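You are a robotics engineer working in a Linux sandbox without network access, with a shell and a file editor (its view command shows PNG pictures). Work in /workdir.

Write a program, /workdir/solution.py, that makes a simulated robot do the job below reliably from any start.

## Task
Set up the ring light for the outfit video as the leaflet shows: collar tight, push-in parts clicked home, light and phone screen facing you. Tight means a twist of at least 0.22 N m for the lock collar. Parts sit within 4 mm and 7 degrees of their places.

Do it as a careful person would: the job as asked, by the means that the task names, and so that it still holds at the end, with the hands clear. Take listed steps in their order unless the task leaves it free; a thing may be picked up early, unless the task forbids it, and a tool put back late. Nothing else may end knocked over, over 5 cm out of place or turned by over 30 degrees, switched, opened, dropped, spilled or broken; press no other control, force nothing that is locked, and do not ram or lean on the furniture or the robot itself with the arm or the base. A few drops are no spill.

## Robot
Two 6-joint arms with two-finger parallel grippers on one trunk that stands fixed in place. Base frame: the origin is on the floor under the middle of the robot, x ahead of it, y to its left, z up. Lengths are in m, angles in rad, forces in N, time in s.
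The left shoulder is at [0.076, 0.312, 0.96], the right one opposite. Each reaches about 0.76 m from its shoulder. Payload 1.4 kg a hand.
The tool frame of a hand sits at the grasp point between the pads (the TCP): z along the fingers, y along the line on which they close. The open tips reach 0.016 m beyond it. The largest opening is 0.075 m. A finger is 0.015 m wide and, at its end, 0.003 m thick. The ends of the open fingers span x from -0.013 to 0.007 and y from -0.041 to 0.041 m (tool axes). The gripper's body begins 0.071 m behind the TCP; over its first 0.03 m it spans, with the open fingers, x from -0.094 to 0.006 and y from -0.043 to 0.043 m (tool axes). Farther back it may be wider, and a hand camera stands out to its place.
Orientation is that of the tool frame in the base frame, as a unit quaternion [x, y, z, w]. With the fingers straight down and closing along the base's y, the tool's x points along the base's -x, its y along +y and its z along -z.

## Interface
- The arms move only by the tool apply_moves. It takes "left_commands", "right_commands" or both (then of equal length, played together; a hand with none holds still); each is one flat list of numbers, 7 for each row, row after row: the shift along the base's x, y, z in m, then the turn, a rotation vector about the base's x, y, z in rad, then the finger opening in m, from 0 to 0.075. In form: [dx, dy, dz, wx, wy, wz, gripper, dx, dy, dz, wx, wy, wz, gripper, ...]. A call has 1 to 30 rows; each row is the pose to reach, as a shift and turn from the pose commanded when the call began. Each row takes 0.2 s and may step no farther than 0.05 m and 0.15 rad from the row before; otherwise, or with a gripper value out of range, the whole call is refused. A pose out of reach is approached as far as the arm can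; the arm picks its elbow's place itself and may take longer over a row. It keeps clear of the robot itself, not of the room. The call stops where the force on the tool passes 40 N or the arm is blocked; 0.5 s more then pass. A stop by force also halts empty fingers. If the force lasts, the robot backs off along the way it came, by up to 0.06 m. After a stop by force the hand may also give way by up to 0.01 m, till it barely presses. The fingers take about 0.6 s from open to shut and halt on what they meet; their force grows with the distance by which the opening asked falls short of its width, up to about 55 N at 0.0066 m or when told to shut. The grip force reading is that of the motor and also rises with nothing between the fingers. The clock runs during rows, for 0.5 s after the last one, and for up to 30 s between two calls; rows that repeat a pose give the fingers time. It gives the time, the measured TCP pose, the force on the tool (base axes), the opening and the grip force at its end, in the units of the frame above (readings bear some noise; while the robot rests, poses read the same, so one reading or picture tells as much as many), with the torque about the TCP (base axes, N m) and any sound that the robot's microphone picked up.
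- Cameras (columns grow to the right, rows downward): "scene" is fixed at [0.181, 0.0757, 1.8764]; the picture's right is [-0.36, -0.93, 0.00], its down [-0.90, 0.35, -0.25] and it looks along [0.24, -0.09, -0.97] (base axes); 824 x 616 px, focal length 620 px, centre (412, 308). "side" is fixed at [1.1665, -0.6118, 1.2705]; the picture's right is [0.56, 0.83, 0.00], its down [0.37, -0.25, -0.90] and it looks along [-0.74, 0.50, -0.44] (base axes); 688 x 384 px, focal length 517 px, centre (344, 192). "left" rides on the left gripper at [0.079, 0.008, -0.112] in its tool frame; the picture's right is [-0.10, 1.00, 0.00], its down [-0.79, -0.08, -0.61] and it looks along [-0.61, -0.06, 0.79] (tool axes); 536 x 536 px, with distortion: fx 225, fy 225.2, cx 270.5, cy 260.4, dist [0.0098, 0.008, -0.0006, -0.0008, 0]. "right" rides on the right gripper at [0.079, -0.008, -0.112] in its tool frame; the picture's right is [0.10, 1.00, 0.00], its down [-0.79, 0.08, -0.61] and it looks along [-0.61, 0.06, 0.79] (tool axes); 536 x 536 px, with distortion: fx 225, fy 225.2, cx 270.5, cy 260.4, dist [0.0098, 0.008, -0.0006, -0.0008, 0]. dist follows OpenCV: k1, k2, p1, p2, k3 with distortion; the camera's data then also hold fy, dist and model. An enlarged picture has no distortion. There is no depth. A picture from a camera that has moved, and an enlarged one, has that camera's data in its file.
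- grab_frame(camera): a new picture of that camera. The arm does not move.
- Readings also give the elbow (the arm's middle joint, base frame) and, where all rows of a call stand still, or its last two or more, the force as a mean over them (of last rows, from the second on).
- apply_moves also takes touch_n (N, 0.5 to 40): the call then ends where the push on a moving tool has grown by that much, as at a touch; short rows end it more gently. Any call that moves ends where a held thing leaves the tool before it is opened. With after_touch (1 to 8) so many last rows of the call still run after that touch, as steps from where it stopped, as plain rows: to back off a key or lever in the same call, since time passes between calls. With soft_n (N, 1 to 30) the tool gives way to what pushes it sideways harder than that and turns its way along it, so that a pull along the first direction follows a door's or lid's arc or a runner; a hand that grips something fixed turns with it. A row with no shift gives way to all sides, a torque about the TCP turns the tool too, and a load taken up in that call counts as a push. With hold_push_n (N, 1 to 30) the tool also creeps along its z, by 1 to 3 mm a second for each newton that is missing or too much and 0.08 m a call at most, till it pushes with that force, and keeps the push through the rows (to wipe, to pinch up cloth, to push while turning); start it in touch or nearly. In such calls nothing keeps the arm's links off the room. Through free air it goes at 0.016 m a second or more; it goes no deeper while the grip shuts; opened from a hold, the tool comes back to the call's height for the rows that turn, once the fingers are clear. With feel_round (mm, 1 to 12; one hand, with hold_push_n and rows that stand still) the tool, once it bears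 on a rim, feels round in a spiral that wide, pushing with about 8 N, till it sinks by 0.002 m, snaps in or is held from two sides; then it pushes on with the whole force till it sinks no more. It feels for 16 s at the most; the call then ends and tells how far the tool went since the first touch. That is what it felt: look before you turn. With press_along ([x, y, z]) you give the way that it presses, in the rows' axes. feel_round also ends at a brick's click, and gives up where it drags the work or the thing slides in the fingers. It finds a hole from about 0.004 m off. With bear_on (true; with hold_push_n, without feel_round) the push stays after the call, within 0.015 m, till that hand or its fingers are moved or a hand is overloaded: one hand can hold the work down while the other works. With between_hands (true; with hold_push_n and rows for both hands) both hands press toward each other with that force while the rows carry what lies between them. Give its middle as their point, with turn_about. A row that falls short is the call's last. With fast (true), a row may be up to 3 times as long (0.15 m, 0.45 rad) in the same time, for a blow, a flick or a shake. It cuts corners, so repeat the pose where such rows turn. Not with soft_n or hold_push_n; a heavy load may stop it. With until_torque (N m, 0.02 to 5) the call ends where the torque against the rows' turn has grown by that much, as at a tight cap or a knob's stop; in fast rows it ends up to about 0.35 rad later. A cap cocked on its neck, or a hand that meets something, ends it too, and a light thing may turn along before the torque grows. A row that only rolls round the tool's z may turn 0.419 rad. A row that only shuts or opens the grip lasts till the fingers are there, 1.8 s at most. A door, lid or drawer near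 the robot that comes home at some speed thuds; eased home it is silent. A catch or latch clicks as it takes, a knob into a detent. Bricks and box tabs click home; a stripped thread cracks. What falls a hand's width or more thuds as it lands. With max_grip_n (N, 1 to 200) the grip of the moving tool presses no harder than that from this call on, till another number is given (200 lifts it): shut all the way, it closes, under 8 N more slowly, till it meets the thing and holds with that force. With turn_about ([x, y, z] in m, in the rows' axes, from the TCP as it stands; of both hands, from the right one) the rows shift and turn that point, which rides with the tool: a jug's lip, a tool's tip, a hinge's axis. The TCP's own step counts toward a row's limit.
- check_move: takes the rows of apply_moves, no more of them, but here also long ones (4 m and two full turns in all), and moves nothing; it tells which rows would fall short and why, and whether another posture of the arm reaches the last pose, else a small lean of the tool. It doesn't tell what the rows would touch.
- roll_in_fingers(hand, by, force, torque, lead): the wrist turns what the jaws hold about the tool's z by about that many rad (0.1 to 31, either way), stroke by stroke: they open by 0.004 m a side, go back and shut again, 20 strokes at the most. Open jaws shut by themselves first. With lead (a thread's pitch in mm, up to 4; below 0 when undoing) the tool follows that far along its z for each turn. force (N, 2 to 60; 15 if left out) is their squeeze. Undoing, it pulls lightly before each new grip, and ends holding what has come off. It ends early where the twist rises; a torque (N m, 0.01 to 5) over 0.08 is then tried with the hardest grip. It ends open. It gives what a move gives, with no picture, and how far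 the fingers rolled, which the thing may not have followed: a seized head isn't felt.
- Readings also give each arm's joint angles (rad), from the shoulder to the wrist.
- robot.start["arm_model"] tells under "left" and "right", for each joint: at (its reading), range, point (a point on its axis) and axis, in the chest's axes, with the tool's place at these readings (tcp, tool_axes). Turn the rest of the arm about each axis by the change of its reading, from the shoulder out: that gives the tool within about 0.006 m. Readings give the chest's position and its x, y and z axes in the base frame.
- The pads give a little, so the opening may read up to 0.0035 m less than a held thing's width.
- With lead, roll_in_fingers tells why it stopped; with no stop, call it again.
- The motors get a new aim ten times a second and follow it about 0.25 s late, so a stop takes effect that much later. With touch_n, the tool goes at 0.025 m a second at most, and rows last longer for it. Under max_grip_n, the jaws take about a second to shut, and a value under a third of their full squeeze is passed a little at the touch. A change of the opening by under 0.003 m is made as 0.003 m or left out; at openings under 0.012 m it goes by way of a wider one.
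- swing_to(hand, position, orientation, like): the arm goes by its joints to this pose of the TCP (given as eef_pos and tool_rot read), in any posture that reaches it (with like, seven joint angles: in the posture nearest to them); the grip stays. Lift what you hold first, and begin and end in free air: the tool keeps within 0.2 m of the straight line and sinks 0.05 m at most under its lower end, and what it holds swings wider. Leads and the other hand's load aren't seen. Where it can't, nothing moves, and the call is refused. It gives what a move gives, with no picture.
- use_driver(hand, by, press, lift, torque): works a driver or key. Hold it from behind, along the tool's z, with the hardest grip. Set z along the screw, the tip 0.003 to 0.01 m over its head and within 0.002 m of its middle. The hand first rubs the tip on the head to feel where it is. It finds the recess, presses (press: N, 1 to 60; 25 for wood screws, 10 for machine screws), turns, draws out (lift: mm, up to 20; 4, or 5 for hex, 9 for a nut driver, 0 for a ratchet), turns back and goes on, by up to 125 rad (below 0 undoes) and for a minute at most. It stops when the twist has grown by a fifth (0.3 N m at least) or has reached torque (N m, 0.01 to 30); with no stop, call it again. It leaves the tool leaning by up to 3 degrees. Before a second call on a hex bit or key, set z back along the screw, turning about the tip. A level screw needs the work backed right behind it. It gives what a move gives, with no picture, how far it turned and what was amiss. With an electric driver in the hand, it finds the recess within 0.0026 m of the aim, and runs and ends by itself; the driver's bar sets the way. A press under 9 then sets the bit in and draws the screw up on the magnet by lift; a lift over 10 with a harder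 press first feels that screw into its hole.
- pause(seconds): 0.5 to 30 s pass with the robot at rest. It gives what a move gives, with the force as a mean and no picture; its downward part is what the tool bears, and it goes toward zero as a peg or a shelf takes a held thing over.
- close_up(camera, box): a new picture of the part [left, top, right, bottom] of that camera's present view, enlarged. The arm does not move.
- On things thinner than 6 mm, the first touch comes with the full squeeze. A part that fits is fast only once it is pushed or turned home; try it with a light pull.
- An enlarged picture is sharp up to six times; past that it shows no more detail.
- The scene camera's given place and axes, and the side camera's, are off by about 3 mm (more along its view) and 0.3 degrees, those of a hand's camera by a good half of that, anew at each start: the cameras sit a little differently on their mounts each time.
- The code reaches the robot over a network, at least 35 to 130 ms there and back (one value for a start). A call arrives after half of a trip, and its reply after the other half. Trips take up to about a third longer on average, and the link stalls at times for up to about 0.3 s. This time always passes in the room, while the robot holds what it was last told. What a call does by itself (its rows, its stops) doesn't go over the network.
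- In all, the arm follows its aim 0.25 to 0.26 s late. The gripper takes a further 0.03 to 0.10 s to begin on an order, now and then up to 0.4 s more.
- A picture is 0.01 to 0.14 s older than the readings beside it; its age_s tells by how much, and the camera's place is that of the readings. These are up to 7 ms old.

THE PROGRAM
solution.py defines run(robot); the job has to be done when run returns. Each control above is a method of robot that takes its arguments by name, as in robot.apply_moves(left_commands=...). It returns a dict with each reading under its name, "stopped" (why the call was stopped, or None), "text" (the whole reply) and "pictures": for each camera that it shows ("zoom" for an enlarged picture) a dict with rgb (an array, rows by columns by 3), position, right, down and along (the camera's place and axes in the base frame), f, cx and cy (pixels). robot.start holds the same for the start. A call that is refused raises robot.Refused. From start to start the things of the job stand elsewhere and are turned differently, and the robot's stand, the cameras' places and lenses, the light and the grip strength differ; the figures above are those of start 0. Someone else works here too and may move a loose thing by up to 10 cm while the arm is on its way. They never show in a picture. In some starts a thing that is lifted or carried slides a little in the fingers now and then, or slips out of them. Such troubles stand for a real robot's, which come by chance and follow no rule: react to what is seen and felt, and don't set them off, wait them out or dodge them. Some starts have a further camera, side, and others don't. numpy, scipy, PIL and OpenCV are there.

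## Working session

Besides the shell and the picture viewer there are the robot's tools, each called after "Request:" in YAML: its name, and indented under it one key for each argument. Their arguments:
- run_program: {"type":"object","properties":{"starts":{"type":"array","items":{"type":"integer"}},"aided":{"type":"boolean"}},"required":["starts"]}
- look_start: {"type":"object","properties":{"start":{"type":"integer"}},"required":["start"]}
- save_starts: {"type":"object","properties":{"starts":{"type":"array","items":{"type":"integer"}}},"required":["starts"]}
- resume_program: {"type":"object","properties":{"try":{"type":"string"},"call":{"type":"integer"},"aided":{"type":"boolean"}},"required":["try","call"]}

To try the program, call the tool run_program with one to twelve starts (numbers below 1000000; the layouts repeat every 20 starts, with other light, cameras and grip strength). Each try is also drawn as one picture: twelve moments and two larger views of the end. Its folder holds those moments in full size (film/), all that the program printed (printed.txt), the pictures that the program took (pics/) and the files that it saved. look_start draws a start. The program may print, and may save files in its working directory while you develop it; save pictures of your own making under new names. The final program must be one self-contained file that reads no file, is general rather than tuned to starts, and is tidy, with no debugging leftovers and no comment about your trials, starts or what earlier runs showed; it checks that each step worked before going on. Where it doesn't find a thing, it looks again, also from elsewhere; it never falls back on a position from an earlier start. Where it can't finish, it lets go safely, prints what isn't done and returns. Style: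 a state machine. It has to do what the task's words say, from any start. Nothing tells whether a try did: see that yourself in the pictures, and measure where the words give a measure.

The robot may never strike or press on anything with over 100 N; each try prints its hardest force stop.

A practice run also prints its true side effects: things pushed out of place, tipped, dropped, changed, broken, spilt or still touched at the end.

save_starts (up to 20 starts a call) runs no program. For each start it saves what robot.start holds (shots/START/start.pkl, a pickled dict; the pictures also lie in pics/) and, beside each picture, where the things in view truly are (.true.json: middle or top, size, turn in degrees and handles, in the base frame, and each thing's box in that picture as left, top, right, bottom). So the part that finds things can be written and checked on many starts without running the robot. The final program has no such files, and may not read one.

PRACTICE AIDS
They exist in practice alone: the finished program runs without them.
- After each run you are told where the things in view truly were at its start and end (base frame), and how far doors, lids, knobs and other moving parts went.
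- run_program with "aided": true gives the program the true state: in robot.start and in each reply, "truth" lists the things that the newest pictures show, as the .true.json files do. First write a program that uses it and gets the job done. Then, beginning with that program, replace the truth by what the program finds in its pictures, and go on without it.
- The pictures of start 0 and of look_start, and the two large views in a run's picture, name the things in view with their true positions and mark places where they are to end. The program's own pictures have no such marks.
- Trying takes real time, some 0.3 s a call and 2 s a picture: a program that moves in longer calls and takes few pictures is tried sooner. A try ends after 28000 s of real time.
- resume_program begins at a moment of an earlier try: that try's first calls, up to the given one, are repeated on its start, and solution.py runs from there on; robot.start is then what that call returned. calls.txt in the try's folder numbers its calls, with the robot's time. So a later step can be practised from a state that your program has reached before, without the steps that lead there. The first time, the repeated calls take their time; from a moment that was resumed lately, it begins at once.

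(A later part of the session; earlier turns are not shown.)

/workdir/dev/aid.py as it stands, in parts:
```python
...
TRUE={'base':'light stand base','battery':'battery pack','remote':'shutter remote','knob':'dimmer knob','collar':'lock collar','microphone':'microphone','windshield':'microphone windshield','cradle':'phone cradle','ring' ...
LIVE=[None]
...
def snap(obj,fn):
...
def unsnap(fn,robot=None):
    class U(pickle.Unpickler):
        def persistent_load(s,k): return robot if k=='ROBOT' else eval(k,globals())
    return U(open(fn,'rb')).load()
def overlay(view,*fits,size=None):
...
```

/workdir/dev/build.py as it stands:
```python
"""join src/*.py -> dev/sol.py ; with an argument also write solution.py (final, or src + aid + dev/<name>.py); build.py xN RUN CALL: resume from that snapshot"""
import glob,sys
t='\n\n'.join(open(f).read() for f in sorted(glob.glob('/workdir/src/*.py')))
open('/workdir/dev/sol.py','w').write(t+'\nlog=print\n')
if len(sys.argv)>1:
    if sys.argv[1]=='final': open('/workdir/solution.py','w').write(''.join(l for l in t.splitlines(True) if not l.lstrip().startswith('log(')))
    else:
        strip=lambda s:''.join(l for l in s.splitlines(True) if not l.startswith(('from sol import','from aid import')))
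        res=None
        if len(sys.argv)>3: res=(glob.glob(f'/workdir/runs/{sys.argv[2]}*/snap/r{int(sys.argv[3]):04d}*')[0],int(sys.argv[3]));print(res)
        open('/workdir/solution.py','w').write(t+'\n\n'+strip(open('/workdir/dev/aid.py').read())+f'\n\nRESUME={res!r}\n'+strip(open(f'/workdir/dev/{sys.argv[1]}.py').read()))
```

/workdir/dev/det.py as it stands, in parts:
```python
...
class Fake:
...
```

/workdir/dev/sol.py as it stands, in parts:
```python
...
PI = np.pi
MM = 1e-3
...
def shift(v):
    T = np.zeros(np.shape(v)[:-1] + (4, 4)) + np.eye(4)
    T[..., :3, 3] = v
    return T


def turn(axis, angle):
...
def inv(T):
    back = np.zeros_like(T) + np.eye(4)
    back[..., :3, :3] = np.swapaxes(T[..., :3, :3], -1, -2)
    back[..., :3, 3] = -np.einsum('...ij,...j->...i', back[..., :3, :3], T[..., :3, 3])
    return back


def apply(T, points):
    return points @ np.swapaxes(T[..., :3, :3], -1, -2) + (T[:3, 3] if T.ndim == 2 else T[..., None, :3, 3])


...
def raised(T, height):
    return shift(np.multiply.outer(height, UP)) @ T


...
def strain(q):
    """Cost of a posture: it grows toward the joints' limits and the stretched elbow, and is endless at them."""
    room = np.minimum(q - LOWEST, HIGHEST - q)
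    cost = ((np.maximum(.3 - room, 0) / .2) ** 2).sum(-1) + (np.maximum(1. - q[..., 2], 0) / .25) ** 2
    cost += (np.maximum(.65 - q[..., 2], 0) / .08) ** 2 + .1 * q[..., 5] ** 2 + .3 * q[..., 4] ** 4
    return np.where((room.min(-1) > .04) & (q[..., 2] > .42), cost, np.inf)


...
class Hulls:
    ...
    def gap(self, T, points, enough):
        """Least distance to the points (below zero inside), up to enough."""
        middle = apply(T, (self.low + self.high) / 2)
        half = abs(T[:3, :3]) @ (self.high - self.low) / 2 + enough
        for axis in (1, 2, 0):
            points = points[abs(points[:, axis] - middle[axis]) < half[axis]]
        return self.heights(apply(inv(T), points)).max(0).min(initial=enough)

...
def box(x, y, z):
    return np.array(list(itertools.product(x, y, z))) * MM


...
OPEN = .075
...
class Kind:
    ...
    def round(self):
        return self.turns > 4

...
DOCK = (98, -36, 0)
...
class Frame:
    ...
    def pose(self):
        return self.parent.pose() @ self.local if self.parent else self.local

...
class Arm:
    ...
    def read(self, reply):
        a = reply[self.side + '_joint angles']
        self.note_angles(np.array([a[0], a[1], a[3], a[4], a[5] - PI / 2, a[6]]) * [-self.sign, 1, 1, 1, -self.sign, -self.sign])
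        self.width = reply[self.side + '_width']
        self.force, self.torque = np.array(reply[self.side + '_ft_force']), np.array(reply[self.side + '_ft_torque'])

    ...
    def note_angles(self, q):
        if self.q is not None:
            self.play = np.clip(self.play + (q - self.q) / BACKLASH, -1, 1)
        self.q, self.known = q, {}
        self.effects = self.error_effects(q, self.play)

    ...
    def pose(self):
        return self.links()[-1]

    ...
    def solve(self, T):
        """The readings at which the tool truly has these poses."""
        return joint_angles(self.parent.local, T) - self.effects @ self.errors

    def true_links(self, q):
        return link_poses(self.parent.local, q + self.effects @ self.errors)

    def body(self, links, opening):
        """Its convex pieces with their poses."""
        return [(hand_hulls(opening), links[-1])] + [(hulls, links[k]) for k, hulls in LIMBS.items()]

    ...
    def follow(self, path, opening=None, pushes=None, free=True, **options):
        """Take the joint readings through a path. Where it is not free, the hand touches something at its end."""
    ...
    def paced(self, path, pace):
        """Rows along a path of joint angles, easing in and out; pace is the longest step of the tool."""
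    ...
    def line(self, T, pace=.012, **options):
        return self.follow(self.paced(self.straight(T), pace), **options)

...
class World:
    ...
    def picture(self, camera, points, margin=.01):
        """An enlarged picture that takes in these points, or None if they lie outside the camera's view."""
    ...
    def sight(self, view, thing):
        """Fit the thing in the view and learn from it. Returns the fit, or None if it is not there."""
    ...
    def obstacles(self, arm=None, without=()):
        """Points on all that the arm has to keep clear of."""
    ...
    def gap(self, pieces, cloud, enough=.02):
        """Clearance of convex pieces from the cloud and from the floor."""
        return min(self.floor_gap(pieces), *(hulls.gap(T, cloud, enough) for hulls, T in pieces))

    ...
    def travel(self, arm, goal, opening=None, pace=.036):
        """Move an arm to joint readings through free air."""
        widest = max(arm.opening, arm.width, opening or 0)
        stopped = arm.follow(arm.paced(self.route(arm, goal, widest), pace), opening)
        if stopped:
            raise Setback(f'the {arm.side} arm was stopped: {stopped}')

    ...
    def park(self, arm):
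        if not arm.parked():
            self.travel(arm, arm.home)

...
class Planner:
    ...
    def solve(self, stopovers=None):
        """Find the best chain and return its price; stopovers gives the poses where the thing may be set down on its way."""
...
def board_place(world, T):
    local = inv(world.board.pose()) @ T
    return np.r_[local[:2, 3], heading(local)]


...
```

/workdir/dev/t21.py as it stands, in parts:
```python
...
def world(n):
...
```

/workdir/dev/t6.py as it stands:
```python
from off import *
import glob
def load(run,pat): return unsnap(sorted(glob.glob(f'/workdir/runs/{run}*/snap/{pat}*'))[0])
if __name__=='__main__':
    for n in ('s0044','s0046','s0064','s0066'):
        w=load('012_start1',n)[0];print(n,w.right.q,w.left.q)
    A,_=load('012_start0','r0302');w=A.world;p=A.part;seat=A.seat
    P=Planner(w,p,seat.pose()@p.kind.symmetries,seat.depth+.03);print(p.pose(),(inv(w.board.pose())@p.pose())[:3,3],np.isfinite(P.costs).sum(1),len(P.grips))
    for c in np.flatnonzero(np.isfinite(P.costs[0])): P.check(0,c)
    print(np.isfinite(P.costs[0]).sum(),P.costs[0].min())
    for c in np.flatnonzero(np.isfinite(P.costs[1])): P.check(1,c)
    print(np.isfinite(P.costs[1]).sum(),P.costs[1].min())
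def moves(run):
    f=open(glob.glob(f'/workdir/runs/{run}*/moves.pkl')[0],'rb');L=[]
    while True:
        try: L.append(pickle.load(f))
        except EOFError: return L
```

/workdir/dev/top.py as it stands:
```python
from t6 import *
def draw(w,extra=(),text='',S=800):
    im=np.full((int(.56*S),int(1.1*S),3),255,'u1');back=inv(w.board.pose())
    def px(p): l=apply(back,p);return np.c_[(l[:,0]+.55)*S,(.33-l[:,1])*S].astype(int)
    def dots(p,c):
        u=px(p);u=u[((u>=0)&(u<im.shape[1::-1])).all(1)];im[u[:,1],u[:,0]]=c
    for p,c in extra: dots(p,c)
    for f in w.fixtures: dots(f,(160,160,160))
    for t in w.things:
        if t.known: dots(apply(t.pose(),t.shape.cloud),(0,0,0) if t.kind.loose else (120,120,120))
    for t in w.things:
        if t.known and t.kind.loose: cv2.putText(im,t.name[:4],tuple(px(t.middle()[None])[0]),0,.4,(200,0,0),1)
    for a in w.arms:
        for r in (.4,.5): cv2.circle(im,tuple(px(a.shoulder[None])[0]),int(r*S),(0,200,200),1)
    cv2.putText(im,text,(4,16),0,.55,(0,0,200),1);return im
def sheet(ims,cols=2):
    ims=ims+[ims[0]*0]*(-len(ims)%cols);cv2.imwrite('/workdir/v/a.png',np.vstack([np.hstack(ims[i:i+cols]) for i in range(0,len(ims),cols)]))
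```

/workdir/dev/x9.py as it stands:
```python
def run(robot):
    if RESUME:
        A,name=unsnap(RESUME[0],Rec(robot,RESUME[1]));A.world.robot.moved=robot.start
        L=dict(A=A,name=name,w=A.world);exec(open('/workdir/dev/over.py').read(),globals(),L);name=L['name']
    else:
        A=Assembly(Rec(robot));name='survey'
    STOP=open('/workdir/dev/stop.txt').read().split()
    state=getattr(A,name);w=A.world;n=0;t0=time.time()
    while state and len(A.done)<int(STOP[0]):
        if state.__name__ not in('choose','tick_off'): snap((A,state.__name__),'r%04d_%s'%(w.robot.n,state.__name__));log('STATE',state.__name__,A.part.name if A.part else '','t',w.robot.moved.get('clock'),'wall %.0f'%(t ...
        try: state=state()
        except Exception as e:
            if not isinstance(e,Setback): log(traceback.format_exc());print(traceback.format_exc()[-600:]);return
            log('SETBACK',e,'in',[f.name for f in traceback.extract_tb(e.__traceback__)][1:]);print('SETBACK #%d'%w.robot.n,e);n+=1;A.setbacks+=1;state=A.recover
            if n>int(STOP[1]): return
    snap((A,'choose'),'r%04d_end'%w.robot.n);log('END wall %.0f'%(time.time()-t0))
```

```bash
cd /workdir; cat src/f_plan.py; cat src/a_math.py | sed -n 1,167p
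```

```text
# ---------------------------------------------------------------------------------------------------------------------
# Choosing grips

STAND_OFF = .055
LIFT = .035
RELAY_COST = 6.
AWKWARD = 8.
GRAZE = -.003
SKEWS = np.radians([0, -16, 16, -32, 32])
NO_POINTS = np.zeros((0, 3))


def backed(tool, distance):
    return tool @ shift(-distance * UP)


def jaw_room(width):
    return min(width + (.018 if width > .01 else .028), OPEN)


def resting(world, shape, T):
    """The poses T, raised or lowered onto the floor, or for the crossbar onto its two low rests."""
    points = apply(T, shape.cloud)
    local = apply(inv(world.board.pose()), points)[..., None, :2] / MM
    on_rest = (abs(local - np.array(RESTS)[:, :2]) < REST_SIZE[:2]).all(-1).any(-1) & (shape is CROSSBAR.shape)
    return raised(T, (world.floor(points, 0) + REST_SIZE[2] * MM * on_rest - points[..., 2]).max(-1))


def free_places(world, thing, ups, yaws, count, keep_out=NO_POINTS):
    """For each way of lying, a few roomy poses on the board within easy reach, with their costs."""
    board, half, cell = world.board.pose(), BOARD.shape.high[:2], .004
    points = apply(inv(board), np.r_[world.obstacles(without=[thing]), keep_out])
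    lowest, overhang = (.007, .045) if thing.kind is CROSSBAR else (.003, -.012)
    points = points[(points[:, 2] > lowest) & (points[:, 2] < .15) & (abs(points[:, :2]) < half + .08).all(1), :2]

    def cells(xy):
        return tuple(np.moveaxis(((xy + half + .08) / cell).astype(int), -1, 0))

    free = np.ones(np.add(cells(half + .08), 1), 'u1')
    free[cells(points)] = 0
    room = cv2.distanceTransform(free, cv2.DIST_L2, 5) * cell
    spots = np.stack(np.meshgrid(np.arange(-.42, .421, .01), np.arange(-.14, .141, .01), 0), -1).reshape(-1, 3)
    placed = apply(board, spots)
    reach = np.min([norm(placed[:, :2] - arm.shoulder[:2]) for arm in world.arms], 0)
    remoteness = 15 * (abs(reach - .4) - .03).clip(0) + norm(placed - thing.middle())
    poses, costs = [], []
    for up, yaw in itertools.product(ups, yaws):
        T = turn(2, yaw) @ upright(up) @ shift(-thing.shape.middle)
        outline = np.unique((apply(T, thing.shape.cloud)[:, :2] / .008).round(), axis=0) * .008
        inside = np.flatnonzero((np.maximum(-spots[:, :2] - outline.min(0), spots[:, :2] + outline.max(0)) < half + overhang).all(1))
        gaps = room[cells(spots[inside, None, :2] + outline)].min(1)
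        prices = np.where(gaps > .011, remoteness[inside] + .05 / gaps.clip(.001, .05) - 1, np.inf)
        for _ in range(count):
            if np.isfinite(prices).any():
                spot = spots[inside[prices.argmin()]]
                poses.append(resting(world, thing.shape, board @ shift(spot) @ T))
                costs.append(prices.min())
                prices[norm(spots[inside] - spot) < .07] = np.inf
    return np.reshape(poses, (-1, 4, 4)), np.array(costs)


def makeshift_grips(thing, arms):
    """Grips within reach that sit higher on the thing, or are skewed about the vertical so that the pads' edges take it."""
    T, (grips, widths, costs, _) = thing.pose(), thing.kind.grips
    tools, cloud = T @ grips, apply(T, thing.shape.cloud)
    pads = shift(tools[:, :3, 3] + .008 * tools[:, :3, 2])
    for skew, lift in list(itertools.product(SKEWS, (0, .004)))[1:]:
        turned = raised(pads @ turn(2, skew) @ inv(pads) @ tools, lift)
        reached = np.any([np.isfinite(strain(arm.solve(turned))) for arm in arms], 0)
        for k in np.flatnonzero(reached & (abs(tools[:, 2, 1]) < .3) & (tools[:, 2, 2] < -.3)):
            x, y, z = apply(inv(turned[k]), cloud).T
            between = y[(z < .015) & (x < .005) & (x > z - .023)]
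            if len(between) > 6 and widths[k] - .001 < np.ptp(between) < OPEN - .01:
                tool = turned[k] @ shift([0, (between.min() + between.max()) / 2, 0])
                if hand_hulls(jaw_room(np.ptp(between))).gap(tool, cloud, .005) > .0035:
                    yield inv(T) @ tool, np.ptp(between), costs[k] + 2 + 12 * abs(skew) + 300 * lift, True, skew


@dataclass
class Leg:
    """One pick and place: the arm, its tool's pose in the thing's frame, and which goal or stopover the thing goes to."""
    arm: Arm
    grip: np.ndarray
    width: float
    skew: float = 0.
    goal: int = 0
    stopover: np.ndarray = None


class Planner:
    """Finds the cheapest chain of grips that takes a thing to one of the goal poses; clearances are checked lazily."""

    def __init__(self, world, thing, goals, rise=LIFT, goal_costs=0., seating=False, tilt_cost=1.5, makeshift=False, without=None):
        self.world, self.thing, self.tilt_cost, self.goals, self.chain = world, thing, tilt_cost, len(goals), []
        if not len(goals):
            raise Setback(f'there is no room for the {thing.name}')
        held = isinstance(thing.parent, Arm)
        self.arms = [thing.parent] if held else world.arms
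        offers = [(inv(thing.local), thing.parent.width, 0., False, 0.)] if held else self.offers(makeshift)
        self.grips, self.widths, self.grip_costs, rough, self.skews = map(np.array, zip(*offers))
        self.cloud = world.obstacles(without=[thing, without])
        self.poses, self.rises = [thing.pose(), *goals], [LIFT] + [rise] * len(goals)
        self.costs = np.array([self.reach(T, height) for T, height in zip(self.poses, self.rises)])
        self.costs[1:] += np.reshape(goal_costs, (-1, 1)) + np.tile(np.where(rough & seating, np.inf, 0), len(self.arms))
        self.checked = set()
        if held:
            self.costs[0], self.checked = 0, {(0, 0)}

    def offers(self, makeshift):
        """The grips to choose from, each with its width, cost, roughness and skew."""
        thing = self.thing
        nearer = min(self.arms, key=lambda arm: norm(arm.shoulder - thing.middle()))
        thing.spin_toward(UP if abs(thing.pose()[2, 2]) < .97 else thing.middle() - nearer.shoulder)
        found = [(*offer, 0.) for offer in zip(*thing.kind.grips)]
        return found + list(makeshift_grips(thing, self.arms)) if makeshift else found

    def reach(self, T, rise):
        """Cost of each arm's grips on the thing at T, by reach and height over the floor."""
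        tools = T @ self.grips
        costs = np.full((len(self.arms), len(tools)), np.inf, 'f4')
        useful = np.flatnonzero(tools[:, 2, 2] < .25)
        lowest = (tools[useful, 2, :3] @ hand_hulls(self.widths.min()).corners.T).min(1) + tools[useful, 2, 3]
        useful = useful[lowest > self.world.floor(T[:3, 3]) + GRAZE - BOARD_HEIGHT * (T is self.poses[0])]
        for row, arm in zip(costs, self.arms):
            cost = strain(arm.solve(tools[useful]))
            k = useful[np.isfinite(cost)]
            nearby = np.maximum(strain(arm.solve(backed(tools[k], STAND_OFF))), strain(arm.solve(raised(tools[k], rise))))
            row[k] = cost[np.isfinite(cost)] + .3 * nearby + self.grip_costs[k] / 2 + self.tilt_cost * (1 + tools[k, 2, 2])
            row[k] += self.world.snag_costs(tools[k])
        return costs.ravel()

    def check(self, place, choice):
        """Add the cost of poor clearance to a grip at a place."""
        if (place, choice) in self.checked:
            return
        self.checked.add((place, choice))
        arm, k = self.arms[choice // len(self.grips)], choice % len(self.grips)
        tool, rise = self.poses[place] @ self.grips[k], self.rises[place]
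        gap = self.world.gap([(hand_hulls(self.widths[k] + slack), tool) for slack in (0, .008)], self.cloud, .012)
        for T in (tool, backed(tool, STAND_OFF / 2), backed(tool, STAND_OFF), raised(tool, rise / 2), raised(tool, rise)):
            if gap < GRAZE:
                break
            pieces = arm.body(arm.true_links(arm.solve(T)), jaw_room(self.widths[k]))
            gap = min(gap, self.world.floor_gap(pieces) + .005, *(hulls.gap(at, self.cloud, .012) for hulls, at in pieces))
        self.costs[place, choice] += np.interp(gap, (GRAZE, .001, .002, .004, .007, .012), (30, 9, 4, 1.5, .5, 0), left=np.inf)

    def add_stopovers(self, poses, costs):
        self.poses += list(poses)
        self.rises += [LIFT] * len(poses)
        self.costs = np.concatenate([self.costs] + [[self.reach(T, LIFT) + cost / 2] for T, cost in zip(poses, costs)])

    def cheapest(self, relays):
        """The cheapest chain by present costs, as (from, grip, to) legs."""
        goals, stops = self.costs[1:1 + self.goals], self.costs[1 + self.goals:]
        onward, offers = [goals.min(0)], [None]
        for _ in range(relays):
            offers.append((stops + onward[-1]).min(1, keepdims=True) + RELAY_COST)
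            onward.append(np.minimum(onward[0], (stops + offers[-1]).min(0)))
        chain, place = [], 0
        for depth in range(relays, -1, -1):
            choice = (self.costs[place] + onward[depth]).argmin()
            if not np.isfinite(self.costs[place, choice] + onward[depth][choice]):
                return []
            if onward[depth][choice] == onward[0][choice]:
                return chain + [(place, choice, 1 + goals[:, choice].argmin())]
            chain.append((place, choice, 1 + self.goals + (stops[:, choice] + offers[depth][:, 0]).argmin()))
            place = chain[-1][2]

    def price(self, chain):
        return sum(self.costs[a, k] + self.costs[b, k] + RELAY_COST for a, k, b in chain) - RELAY_COST if chain else np.inf

    def search(self, relays, rounds):
        best = []
        for n in range(rounds):
            chain = self.cheapest(relays)
            if self.price(best) <= self.price(chain) + .1 + .004 * n:
                break
            for a, choice, b in chain:
                self.check(a, choice)
                self.check(b, choice)
            best = min(best, chain, key=self.price)
        return best

    def solve(self, stopovers=None):
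        """Find the best chain and return its price; stopovers gives the poses where the thing may be set down on its way."""
        self.chain = self.search(0, 1500)
        if stopovers and self.price(self.chain) > RELAY_COST + 6:
            poses, costs = stopovers()
            if len(poses):
                for choice in np.flatnonzero(np.isfinite(self.costs[0])):
                    self.check(0, choice)
                self.add_stopovers(poses, costs)
                self.chain = min(self.chain, self.search(2, 400), key=self.price) or self.search(4, 600)
        return self.price(self.chain)

    def awkward(self):
        """Whether the chain's first pick is a poor one."""
        return not self.chain or self.costs[self.chain[0][:2]] > AWKWARD

    def leg(self):
        """The first leg of the best chain."""
        if not self.chain and not np.isfinite(self.solve()):
            raise Setback(f'no grip reaches the {self.thing.name}')
        _, choice, place = self.chain[0]
        arm, k = self.arms[choice // len(self.grips)], choice % len(self.grips)
        return Leg(arm, self.grips[k], self.widths[k], self.skews[k], place - 1, self.poses[place] if len(self.chain) > 1 else None)
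"""Assemble the ring light stand as its leaflet shows.

Every part has a small solid model. Its edges are fitted to the camera pictures, and one Kalman filter turns the fits
into the places of the parts and the errors of the arms and cameras. A planner picks grips (setting a part down and
taking it anew where one grip will not do), the soft joints are driven with their friction and stiffness allowed for,
and a state machine goes through the leaflet, checking each step before the next.
"""
import contextlib
import itertools
from dataclasses import dataclass
from functools import cached_property, lru_cache

import cv2
import numpy as np
from scipy.spatial import ConvexHull
from scipy.spatial.transform import Rotation

cv2.setNumThreads(1)

PI = np.pi
MM = 1e-3
UP = np.array([0., 0., 1.])
ORIGIN = np.zeros(3)


class Setback(Exception):
    """A step did not work out; the state machine looks again and retries."""


# ---------------------------------------------------------------------------------------------------------------------
# Poses (4 x 4 matrices, or stacks of them) and twists (shift, then rotation vector)

def norm(v):
    return np.linalg.norm(v, axis=-1)


def unit(v):
    return v / (norm(v)[..., None] + 1e-12)


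def cross(a, b):
    return np.stack([a[..., i] * b[..., j] - a[..., j] * b[..., i] for i, j in ((1, 2), (2, 0), (0, 1))], -1)


def skew(v):
    return np.array([[0, -v[2], v[1]], [v[2], 0, -v[0]], [-v[1], v[0], 0]])


def shift(v):
    T = np.zeros(np.shape(v)[:-1] + (4, 4)) + np.eye(4)
    T[..., :3, 3] = v
    return T


def turn(axis, angle):
    T = np.zeros(np.shape(angle) + (4, 4)) + np.eye(4)
    i, j = (axis + 1) % 3, (axis + 2) % 3
    T[..., i, i] = T[..., j, j] = np.cos(angle)
    T[..., j, i] = np.sin(angle)
    T[..., i, j] = -T[..., j, i]
    return T


def inv(T):
    back = np.zeros_like(T) + np.eye(4)
    back[..., :3, :3] = np.swapaxes(T[..., :3, :3], -1, -2)
    back[..., :3, 3] = -np.einsum('...ij,...j->...i', back[..., :3, :3], T[..., :3, 3])
    return back


def apply(T, points):
    return points @ np.swapaxes(T[..., :3, :3], -1, -2) + (T[:3, 3] if T.ndim == 2 else T[..., None, :3, 3])


def twist(x, about=ORIGIN):
    T = np.eye(4)
    T[:3, :3] = cv2.Rodrigues(np.array(x[3:], float))[0]
    T[:3, 3] = about + x[:3] - T[:3, :3] @ about
    return T


def untwist(T, about=ORIGIN):
    return np.r_[apply(T, about) - about, Rotation.from_matrix(T[:3, :3]).as_rotvec()]


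def difference(goal, T):
    """The twist about T's origin that takes T to goal."""
    return untwist(goal @ inv(T), T[:3, 3])


def adjoint(T):
    A = np.zeros((6, 6))
    A[:3, :3] = A[3:, 3:] = T[:3, :3]
    A[:3, 3:] = skew(T[:3, 3]) @ T[:3, :3]
    return A


def raised(T, height):
    return shift(np.multiply.outer(height, UP)) @ T


def upright(up):
    """A rotation that turns this direction of a part upward."""
    up = np.array(up, float)
    side = unit(cross(up, UP)) if abs(up[2]) < .999 else np.array([1., 0, 0])
    return twist(np.r_[ORIGIN, side * np.arccos(np.clip(up[2], -1, 1))])


def heading(T):
    return np.arctan2(T[..., 1, 0], T[..., 0, 0])


# ---------------------------------------------------------------------------------------------------------------------
# Arm kinematics

JOINT_AXES = (2, 1, 1, 1, 0, 2)
JOINT_PLACES = shift(np.array([[0, 0, 0], [20, 0, 0], [0, 0, 264], [-60, 0, 245], [0, 0, 74], [0, 0, 35.3]]) * MM)
TOOL_PLACE = shift([.044, 0, .131])
LOWEST = np.array([-2.58, -1.535, .035, -1.535, -1.535, -2.059])
HIGHEST = np.array([2.58, 2.059, 3.054, 1.535, 1.535, 2.059])
COMPLIANCE = np.array([.0125, .014, .0132, .105, .105, .1])
DEAD_BAND = np.array([3., 15., 6.5, 6., 7., 5.]) * MM
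STICK_SLIP = np.array([1.7, 3.5, 4., 3.5, 2., 2.]) * MM


def link_poses(shoulder, q):
    """Poses of the six links and of the tool."""
    poses = [shoulder]
    for k, axis in enumerate(JOINT_AXES):
        poses.append(poses[-1] @ JOINT_PLACES[k] @ turn(axis, q[..., k]))
    return poses[1:] + [poses[-1] @ TOOL_PLACE]


def joint_twists(shoulder, q):
    """Columns: the tool's twist about the origin for each joint."""
    links = link_poses(shoulder, q)
    axes = np.stack([T[..., :3, axis] for T, axis in zip(links, JOINT_AXES)], -2)
    places = np.stack([T[..., :3, 3] for T in links[:6]], -2)
    return np.swapaxes(np.concatenate([cross(places, axes), axes], -1), -1, -2)


def joint_angles(shoulder, T):
    """Joint angles that give the tool these poses; past its reach the elbow's angle comes out under its limit."""
    x, z, wrist = (v @ shoulder[:3, :3] for v in (T[..., :3, 0], T[..., :3, 2], T[..., :3, 3] - shoulder[:3, 3]))
    wrist = wrist - .044 * x - .1663 * z
    q1 = np.arctan2(wrist[..., 1], wrist[..., 0])
    c, s = np.cos(q1), np.sin(q1)
    (x_out, x_side), (z_out, z_side) = ((c * v[..., 0] + s * v[..., 1], c * v[..., 1] - s * v[..., 0]) for v in (x, z))
    q5 = -np.arcsin(np.clip(z_side, -1, 1))
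    pitch = (np.arctan2(z_out, z[..., 2]) + 1) % (2 * PI) - 1
    c, s = np.cos(pitch), np.sin(pitch)
    q6 = np.arctan2(np.cos(q5) * x_side + np.sin(q5) * (s * x_out + c * x[..., 2]), c * x_out - s * x[..., 2])
    out, up = np.hypot(wrist[..., 0], wrist[..., 1]) - .02 - .074 * s, wrist[..., 2] - .074 * c
    upper, fore = .264, np.hypot(.06, .245)
    cosine = (out ** 2 + up ** 2 - upper ** 2 - fore ** 2) / (2 * upper * fore)
    bend = np.where(cosine < 1, np.arccos(np.clip(cosine, -1, 1)), -1.)
    q2 = np.arctan2(out, up) - np.arctan2(fore * np.sin(bend), upper + fore * np.cos(bend))
    q3 = bend + np.arctan2(.06, .245)
    return np.stack([q1, q2, q3, pitch - q2 - q3, q5, q6], -1)


def strain(q):
    """Cost of a posture: it grows toward the joints' limits and the stretched elbow, and is endless at them."""
    room = np.minimum(q - LOWEST, HIGHEST - q)
    cost = ((np.maximum(.3 - room, 0) / .2) ** 2).sum(-1) + (np.maximum(1. - q[..., 2], 0) / .25) ** 2
    cost += (np.maximum(.65 - q[..., 2], 0) / .08) ** 2 + .1 * q[..., 5] ** 2 + .3 * q[..., 4] ** 4
    return np.where((room.min(-1) > .04) & (q[..., 2] > .42), cost, np.inf)
```

```bash
cd /workdir/dev; cat > /tmp/e.py <<'E'
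from t21 import *
for n in range(20,40):
    A,w=world(n);b=A.base
    o=[o for o in Fake(n).truth if o['name']==TRUE['base']][0]
    p=board_place(w,b.pose())
    feet=apply(inv(w.board.pose())@b.pose(),np.array([(x,y,0) for x in(-.115,.115) for y in(-.06,.06)]))
    print(n%20,(p*[1e3,1e3,57.3]).round(),'tilt',o['tilt'],'z',o['centre'][2],'feet y',(feet[:,1]*1e3).round(),'dock',(apply(b.pose(),np.array(DOCK)*MM)*1e3).round())
E
./py /tmp/e.py; grep -a -i "base" ../runs/040_start57/printed.txt | head; python - <<'E'
import json,glob
f=sorted(glob.glob('/workdir/shots/37/pics/*scene.true.json')+glob.glob('/workdir/shots/17/pics/*scene.true.json'))
print(f)
d=json.load(open(f[0]))
for o in (d if isinstance(d,list) else d['things']):
    if 'base' in o['name'] or 'board' in o['name']: print(o)
E
```

```text
0 [ 2. 39. -0.] tilt 0 z 0.793 feet y [-21.  99. -21.  99.] dock [509. -98. 728.]
1 [ 60. -29. -99.] tilt 0 z 0.793 feet y [  94.   76. -134. -152.] dock [ 377. -128.  728.]
2 [-14.  59. 177.] tilt 0 z 0.793 feet y [113.  -7. 125.   5.] dock [614.  66. 728.]
3 [  57.  -36. -101.] tilt 0 z 0.793 feet y [  88.   65. -138. -161.] dock [372. -93. 728.]
4 [ 1. 34.  0.] tilt 0 z 0.793 feet y [-26.  94. -26.  94.] dock [459. -98. 728.]
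5 [ 1. 41. -0.] tilt 0 z 0.793 feet y [-19. 101. -19. 101.] dock [ 549. -246.  728.]
6 [-1. 32.  0.] tilt 0 z 0.793 feet y [-28.  92. -27.  93.] dock [ 509. -248.  728.]
7 [ -6. -34. 115.] tilt 0 z 0.793 feet y [-114. -164.   95.   45.] dock [618.  17. 728.]
8 [-6. 43.  1.] tilt 0 z 0.793 feet y [-18. 102. -15. 105.] dock [502. -93. 728.]
9 [-68.  54.  91.] tilt 1 z 0.792 feet y [-61. -62. 169. 168.] dock [649.  29. 728.]
10 [-3. 36. -0.] tilt 0 z 0.793 feet y [-24.  96. -25.  95.] dock [ 509. -148.  728.]
11 [59. 12. 72.] tilt 0 z 0.793 feet y [-116.  -79.  102.  139.] dock [ 588. -127.  728.]
12 [ 38. -29.  88.] tilt 0 z 0.793 feet y [-146. -142.   84.   88.] dock [ 587. -152.  728.]
13 [61. 37. 97.] tilt 0 z 0.793 feet y [-70. -85. 159. 143.] dock [606. -71. 728.]
14 [71. 14. 84.] tilt 0 z 0.793 feet y [-107.  -94.  122.  134.] dock [607. -70. 728.]
15 [-3. 32. -0.] tilt 0 z 0.793 feet y [-27.  93. -28.  92.] dock [ 462. -163.  728.]
16 [-31.  50. -84.] tilt 0 z 0.793 feet y [158. 171. -71. -58.] dock [402.  79. 728.]
17 [-11. -59. -88.] tilt 1 z 0.792 feet y [  54.   59. -176. -171.] dock [393. -10. 728.]
18 [ 1. 41.  0.] tilt 0 z 0.793 feet y [-20. 100. -19. 101.] dock [ 501. -195.  728.]
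19 [-10.   9.  98.] tilt 0 z 0.793 feet y [ -98. -113.  130.  115.] dock [625. -12. 728.]
['/workdir/shots/17/pics/000_scene.true.json']
{'name': 'light stand base', 'centre': [0.492, -0.043, 0.792], 'size': [0.26, 0.15, 0.129], 'yaw': -178.0, 'tilt': 1, 'foot_top_z': [0.727, 0.858], 'box': [374, 266, 520, 427]}
```

```bash
cd /workdir/dev; cat > over.py <<'E'
for a in w.arms: w.park(a)
b=A.base;point=apply(b.pose(),np.array([.118,0,0.]));best=[]
for arm in w.arms:
    G=np.meshgrid(np.radians(np.arange(-180,180,5)),np.radians([-4,0]),np.arange(-.7,.5,.1),[.12,.16,.2,.25,.3],[-1.5,-1,-.5,0,.5,1,1.5])
    bearing,dip,lean,far,roll=[g.ravel() for g in G]
    ways=np.c_[np.cos(bearing)*np.cos(dip),np.sin(bearing)*np.cos(dip),-np.sin(dip)]
    tools=shift(point-ways*far[:,None])@turn(2,bearing)@turn(0,roll)@turn(1,PI/2+dip+lean+.66)@shift(-arm.mount[:3,3])
    q=arm.solve(tools);c=strain(q)+10*far;cloud=w.obstacles(arm);n=0
    for k in np.argsort(c)[:np.isfinite(c).sum()]:
        pts=np.concatenate([apply(T,h.cloud) for h,T in arm.body(arm.true_links(q[k]),OPEN)])
        if ((pts[:,0]>.31)&(pts[:,2]<.745)).any(): continue
        if min(h.gap(T,cloud,.04) for h,T in arm.body(arm.true_links(q[k]),OPEN))<.02: continue
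        best.append((c[k],arm.side,q[k],np.degrees(bearing[k]),far[k],dip[k]));n+=1
        if n>3: break
best.sort(key=lambda o:o[0]);print([(round(o[0],1),o[1],o[3:]) for o in best])
if LIVE[0] and best:
    arm=getattr(w,best[0][1]);up=arm.solve(raised(arm.true_links(best[0][2])[-1],.08))
    w.travel(arm,up);arm.follow(arm.paced(np.linspace(arm.q,best[0][2],6),.012))
    for dz in (0,.006):
        if dz: arm.line(raised(arm.pose(),dz))
        v=w.picture(arm.camera,apply(b.pose(),box((90,130),(-75,75),(-5,15))));cv2.imwrite('low%d.png'%(dz*1e3),overlay(v)[:,:,::-1])
        f=w.sight(v,b);snap((w,b,v.T,v.f,v.centre),'low%d'%(dz*1e3));np.savez('low%d.npz'%(dz*1e3),C=arm.camera.pose(),B=b.pose(),f=v.f,c=v.centre)
name='choose';A.done=set(A.seats)
E
cat > /tmp/e.py <<'E'
from top import *
import aid,glob
A,name=aid.unsnap(glob.glob('/workdir/runs/040_start57/snap/r0056*')[0],None)
w=A.world
for a in w.arms: a.note_angles(a.home.copy())
w.park=lambda a:None
g=dict(vars(aid));g.update(A=A,w=w,LIVE=[None])
exec(open('over.py').read(),g)
E
./py /tmp/e.py
```

```text
[(np.float64(3.0), 'right', (np.float64(70.0), np.float64(0.25), np.float64(0.0))), (np.float64(3.0), 'right', (np.float64(-29.999999999999996), np.float64(0.12), np.float64(0.0))), (np.float64(3.3), 'right', (np.float64(70.0), np.float64(0.25), np.float64(0.0))), (np.float64(3.4), 'right', (np.float64(65.0), np.float64(0.25), np.float64(0.0))), (np.float64(4.0), 'left', (np.float64(-70.0), np.float64(0.3), np.float64(0.0))), (np.float64(4.4), 'left', (np.float64(-75.0), np.float64(0.3), np.float64(0.0)))]
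```

```bash
cd /workdir/dev; sed -i "s|L=dict(A=A,name=name,w=A.world);exec(open('/workdir/dev/over.py').read(),globals(),L)|L=dict(globals(),A=A,name=name,w=A.world);exec(open('/workdir/dev/over.py').read(),L)|" x9.py; python build.py x9 040_start57 56; head -5 ../runs/040_start57/calls.txt; sed -n 55,58p ../runs/040_start57/calls.txt | cut -c1-150
```

```text
('/workdir/runs/040_start57/snap/r0056_place_base.pkl', 56)
1 3.1 s apply_moves
2 6.3 s apply_moves
3 6.3 s close_up
4 7.0 s close_up
5 7.2 s close_up
55 94.3 s close_up
56 94.6 s close_up
57 99.4 s apply_moves
58 105.5 s apply_moves
```

Request:
resume_program:
  try: "040_start57"
  call: 56
  aided: true

```text
start 57: the program ran to its end; ended at 434 s after 310 calls; force stops 0; side effects: rl mic on the floor; picture: runs/041_start57/film.png
truly, at the start (base frame, m): light stand base middle [0.492, -0.043, 0.792], turned -178.0 degrees; shutter remote middle [0.672, -0.389, 0.755], turned -83.0 degrees; crossbar middle [0.433, 0.22, 0.75], turned -90.0 degrees; phone middle [0.535, 0.295, 0.8], turned -90.0 degrees; battery pack middle [0.577, -0.507, 0.738], turned -87.0 degrees; battery pack middle [0.448, -0.202, 0.742], turned 176.0 degrees; dimmer knob middle [0.366, -0.324, 0.729], turned 151.0 degrees; lock collar middle [0.726, -0.266, 0.735], turned -148.0 degrees; ring light middle [0.655, 0.25, 0.82], turned -90.0 degrees; phone cradle middle [0.536, 0.165, 0.768], turned -90.0 degrees; microphone middle [0.715, -0.33, 0.74], turned -16.0 degrees; microphone windshield middle [0.454, -0.42, 0.747], turned -50.0 degrees; floral shorts middle [0.509, 0.519, 0.754], its own corners (two of the hem, then the upper outer ends) [[0.499, 0.473, 0.721], [0.628, 0.482, 0.721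], [0.627, 0.586, 0.725], [0.479, 0.612, 0.722]], the middle of its top edge [0.585, 0.539, 0.721], 18% lying open
truly, at the end (base frame, m): light stand base middle [0.56, -0.085, 0.792], turned -165.0 degrees; shutter remote middle [0.784, -0.394, 0.755], turned -77.0 degrees; crossbar middle [0.474, 0.182, 0.75], turned -83.0 degrees; phone middle [0.567, 0.269, 0.8], turned -83.0 degrees; battery pack middle [0.631, -0.541, 0.738], turned -109.0 degrees; battery pack middle [0.554, -0.35, 0.742], turned -172.0 degrees; dimmer knob middle [0.366, -0.324, 0.729], turned 151.0 degrees; lock collar middle [0.83, -0.265, 0.734], turned -144.0 degrees; ring light middle [0.691, 0.239, 0.82], turned -83.0 degrees; phone cradle middle [0.583, 0.14, 0.768], turned -83.0 degrees; microphone middle [1.083, -0.355, 0.011], turned -150.0 degrees; microphone windshield middle [0.598, -0.474, 0.747], turned -42.0 degrees; beige felt board middle [0.628, -0.071, 0.731], turned -83.0 degrees; leaflet middle [0.882, 0.032, 0.853], turned -84.0 degrees; floral shorts middle [0.509, 0.519, 0.754], its own corners (two of the hem, then the upper outer ends) [[0.499, 0.473, 0.721], [0.628, 0.482, 0.721], [0.627, 0.586, 0.725], [0.479, 0.612, 0.722]], the middle of its top edge [0.585, 0.539, 0.721], 18% lying open
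[(np.float64(3.0), 'right', (np.float64(70.0), np.float64(0.25), np.float64(0.0))), (np.float64(3.0), 'right', (np.float64(-29.999999999999996), np.float64(0.12), np.float64(0.0))), (np.float64(3.3), 'right', (np.float64(70.0), np.float64(0.25), np.float64(0.0))), (np.float64(3.4), 'right', (np.float64(65.0), np.float64(0.25), np.float64(0.0))), (np.float64(4.0), 'left', (np.float64(-70.0), np.float64(0.3), np.float64(0.0))), (np.float64(4.4), 'left', (np.float64(-75.0), np.float64(0.3), np.float64(0.0)))]
SETBACK #150 no camera finds the microphone
SETBACK #204 no camera finds the microphone
SETBACK #257 no camera finds the microphone
SETBACK #311 no camera finds the microphone
SETBACK #366 no camera finds the microphone
```

```bash
cd /workdir/runs/041_start57; ls; python -c "
import cv2,numpy as np
a=[cv2.resize(cv2.imread(f),None,fx=1.6,fy=1.6) for f in ('low0.png','low6.png')]
cv2.imwrite('/workdir/v/a.jpg',np.hstack(a))"
```

```text
calls.txt
film
film.png
fit
log.txt
low0.npz
low0.png
low6.npz
low6.png
moves.pkl
pics
printed.txt
raw.txt
snap
solution.py
```

View /workdir/v/a.jpg

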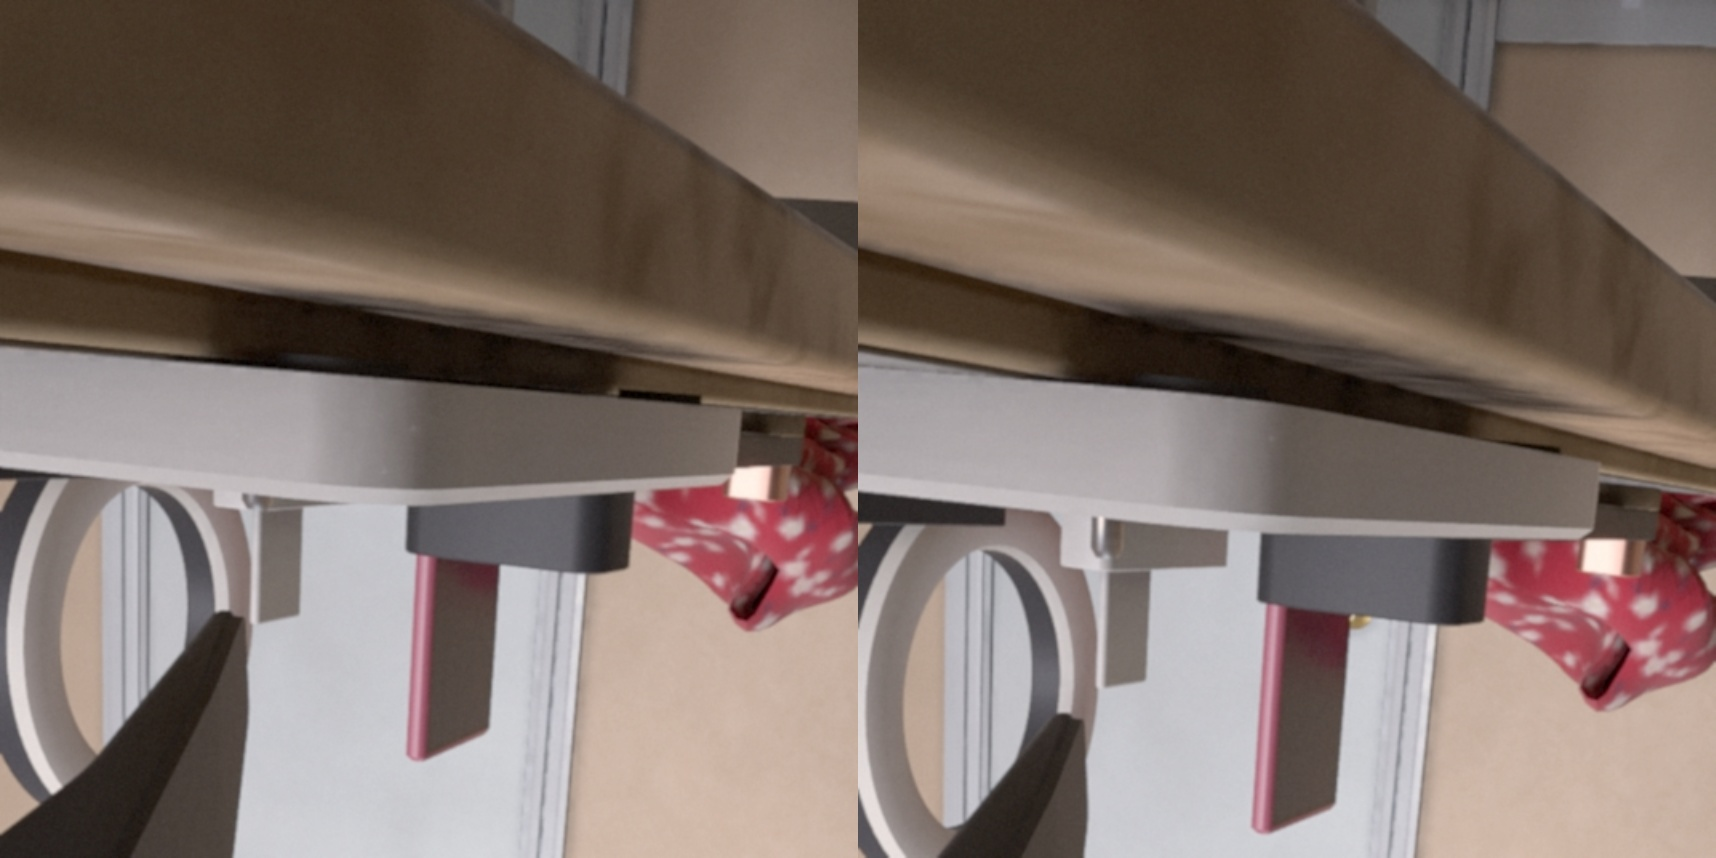

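```bash
cd /workdir/runs/041_start57; cat > /tmp/e.py <<'E'
from top import *
out=[]
for n in (0,6):
    im=cv2.imread(f'/workdir/runs/041_start57/low{n}.png');d=np.load(f'/workdir/runs/041_start57/low{n}.npz')
    im=(255*(im/255.*2.2).clip(0,1)).astype('u1')
    k=3;im=cv2.resize(im[180:340],None,fx=k,fy=k,interpolation=cv2.INTER_CUBIC)
    def pr(P):
        l=apply(inv(d['C'])@d['B'],P);return (l[:,:2]/l[:,2:]*d['f']+d['c']-[0,180])*k
    a=np.linspace(0,2*PI,30)
    for y in(-60,60):
        for u in pr(np.c_[115+8*np.cos(a),y+8*np.sin(a),0*a]*MM): cv2.circle(im,tuple(u.astype(int)),1,(0,255,0),-1)
    out.append(im)
cv2.imwrite('/workdir/v/a.jpg',np.vstack(out))
E
/workdir/dev/py /tmp/e.py; grep "base" log.txt | head -3
```

```text
#60   right base ok  q0.66 s8 n266 moved [ 2.7  6.9 -2.9] 0.6deg err [-0.1 -6.6  3.4] cpu0.3
#62   right base ok  q0.64 s3 n327 moved [1.1 2.9 0.6] 0.4deg err [-0.  -6.5  3.3] cpu0.2
#64 STATE place_base  t 113.9 wall 2
```

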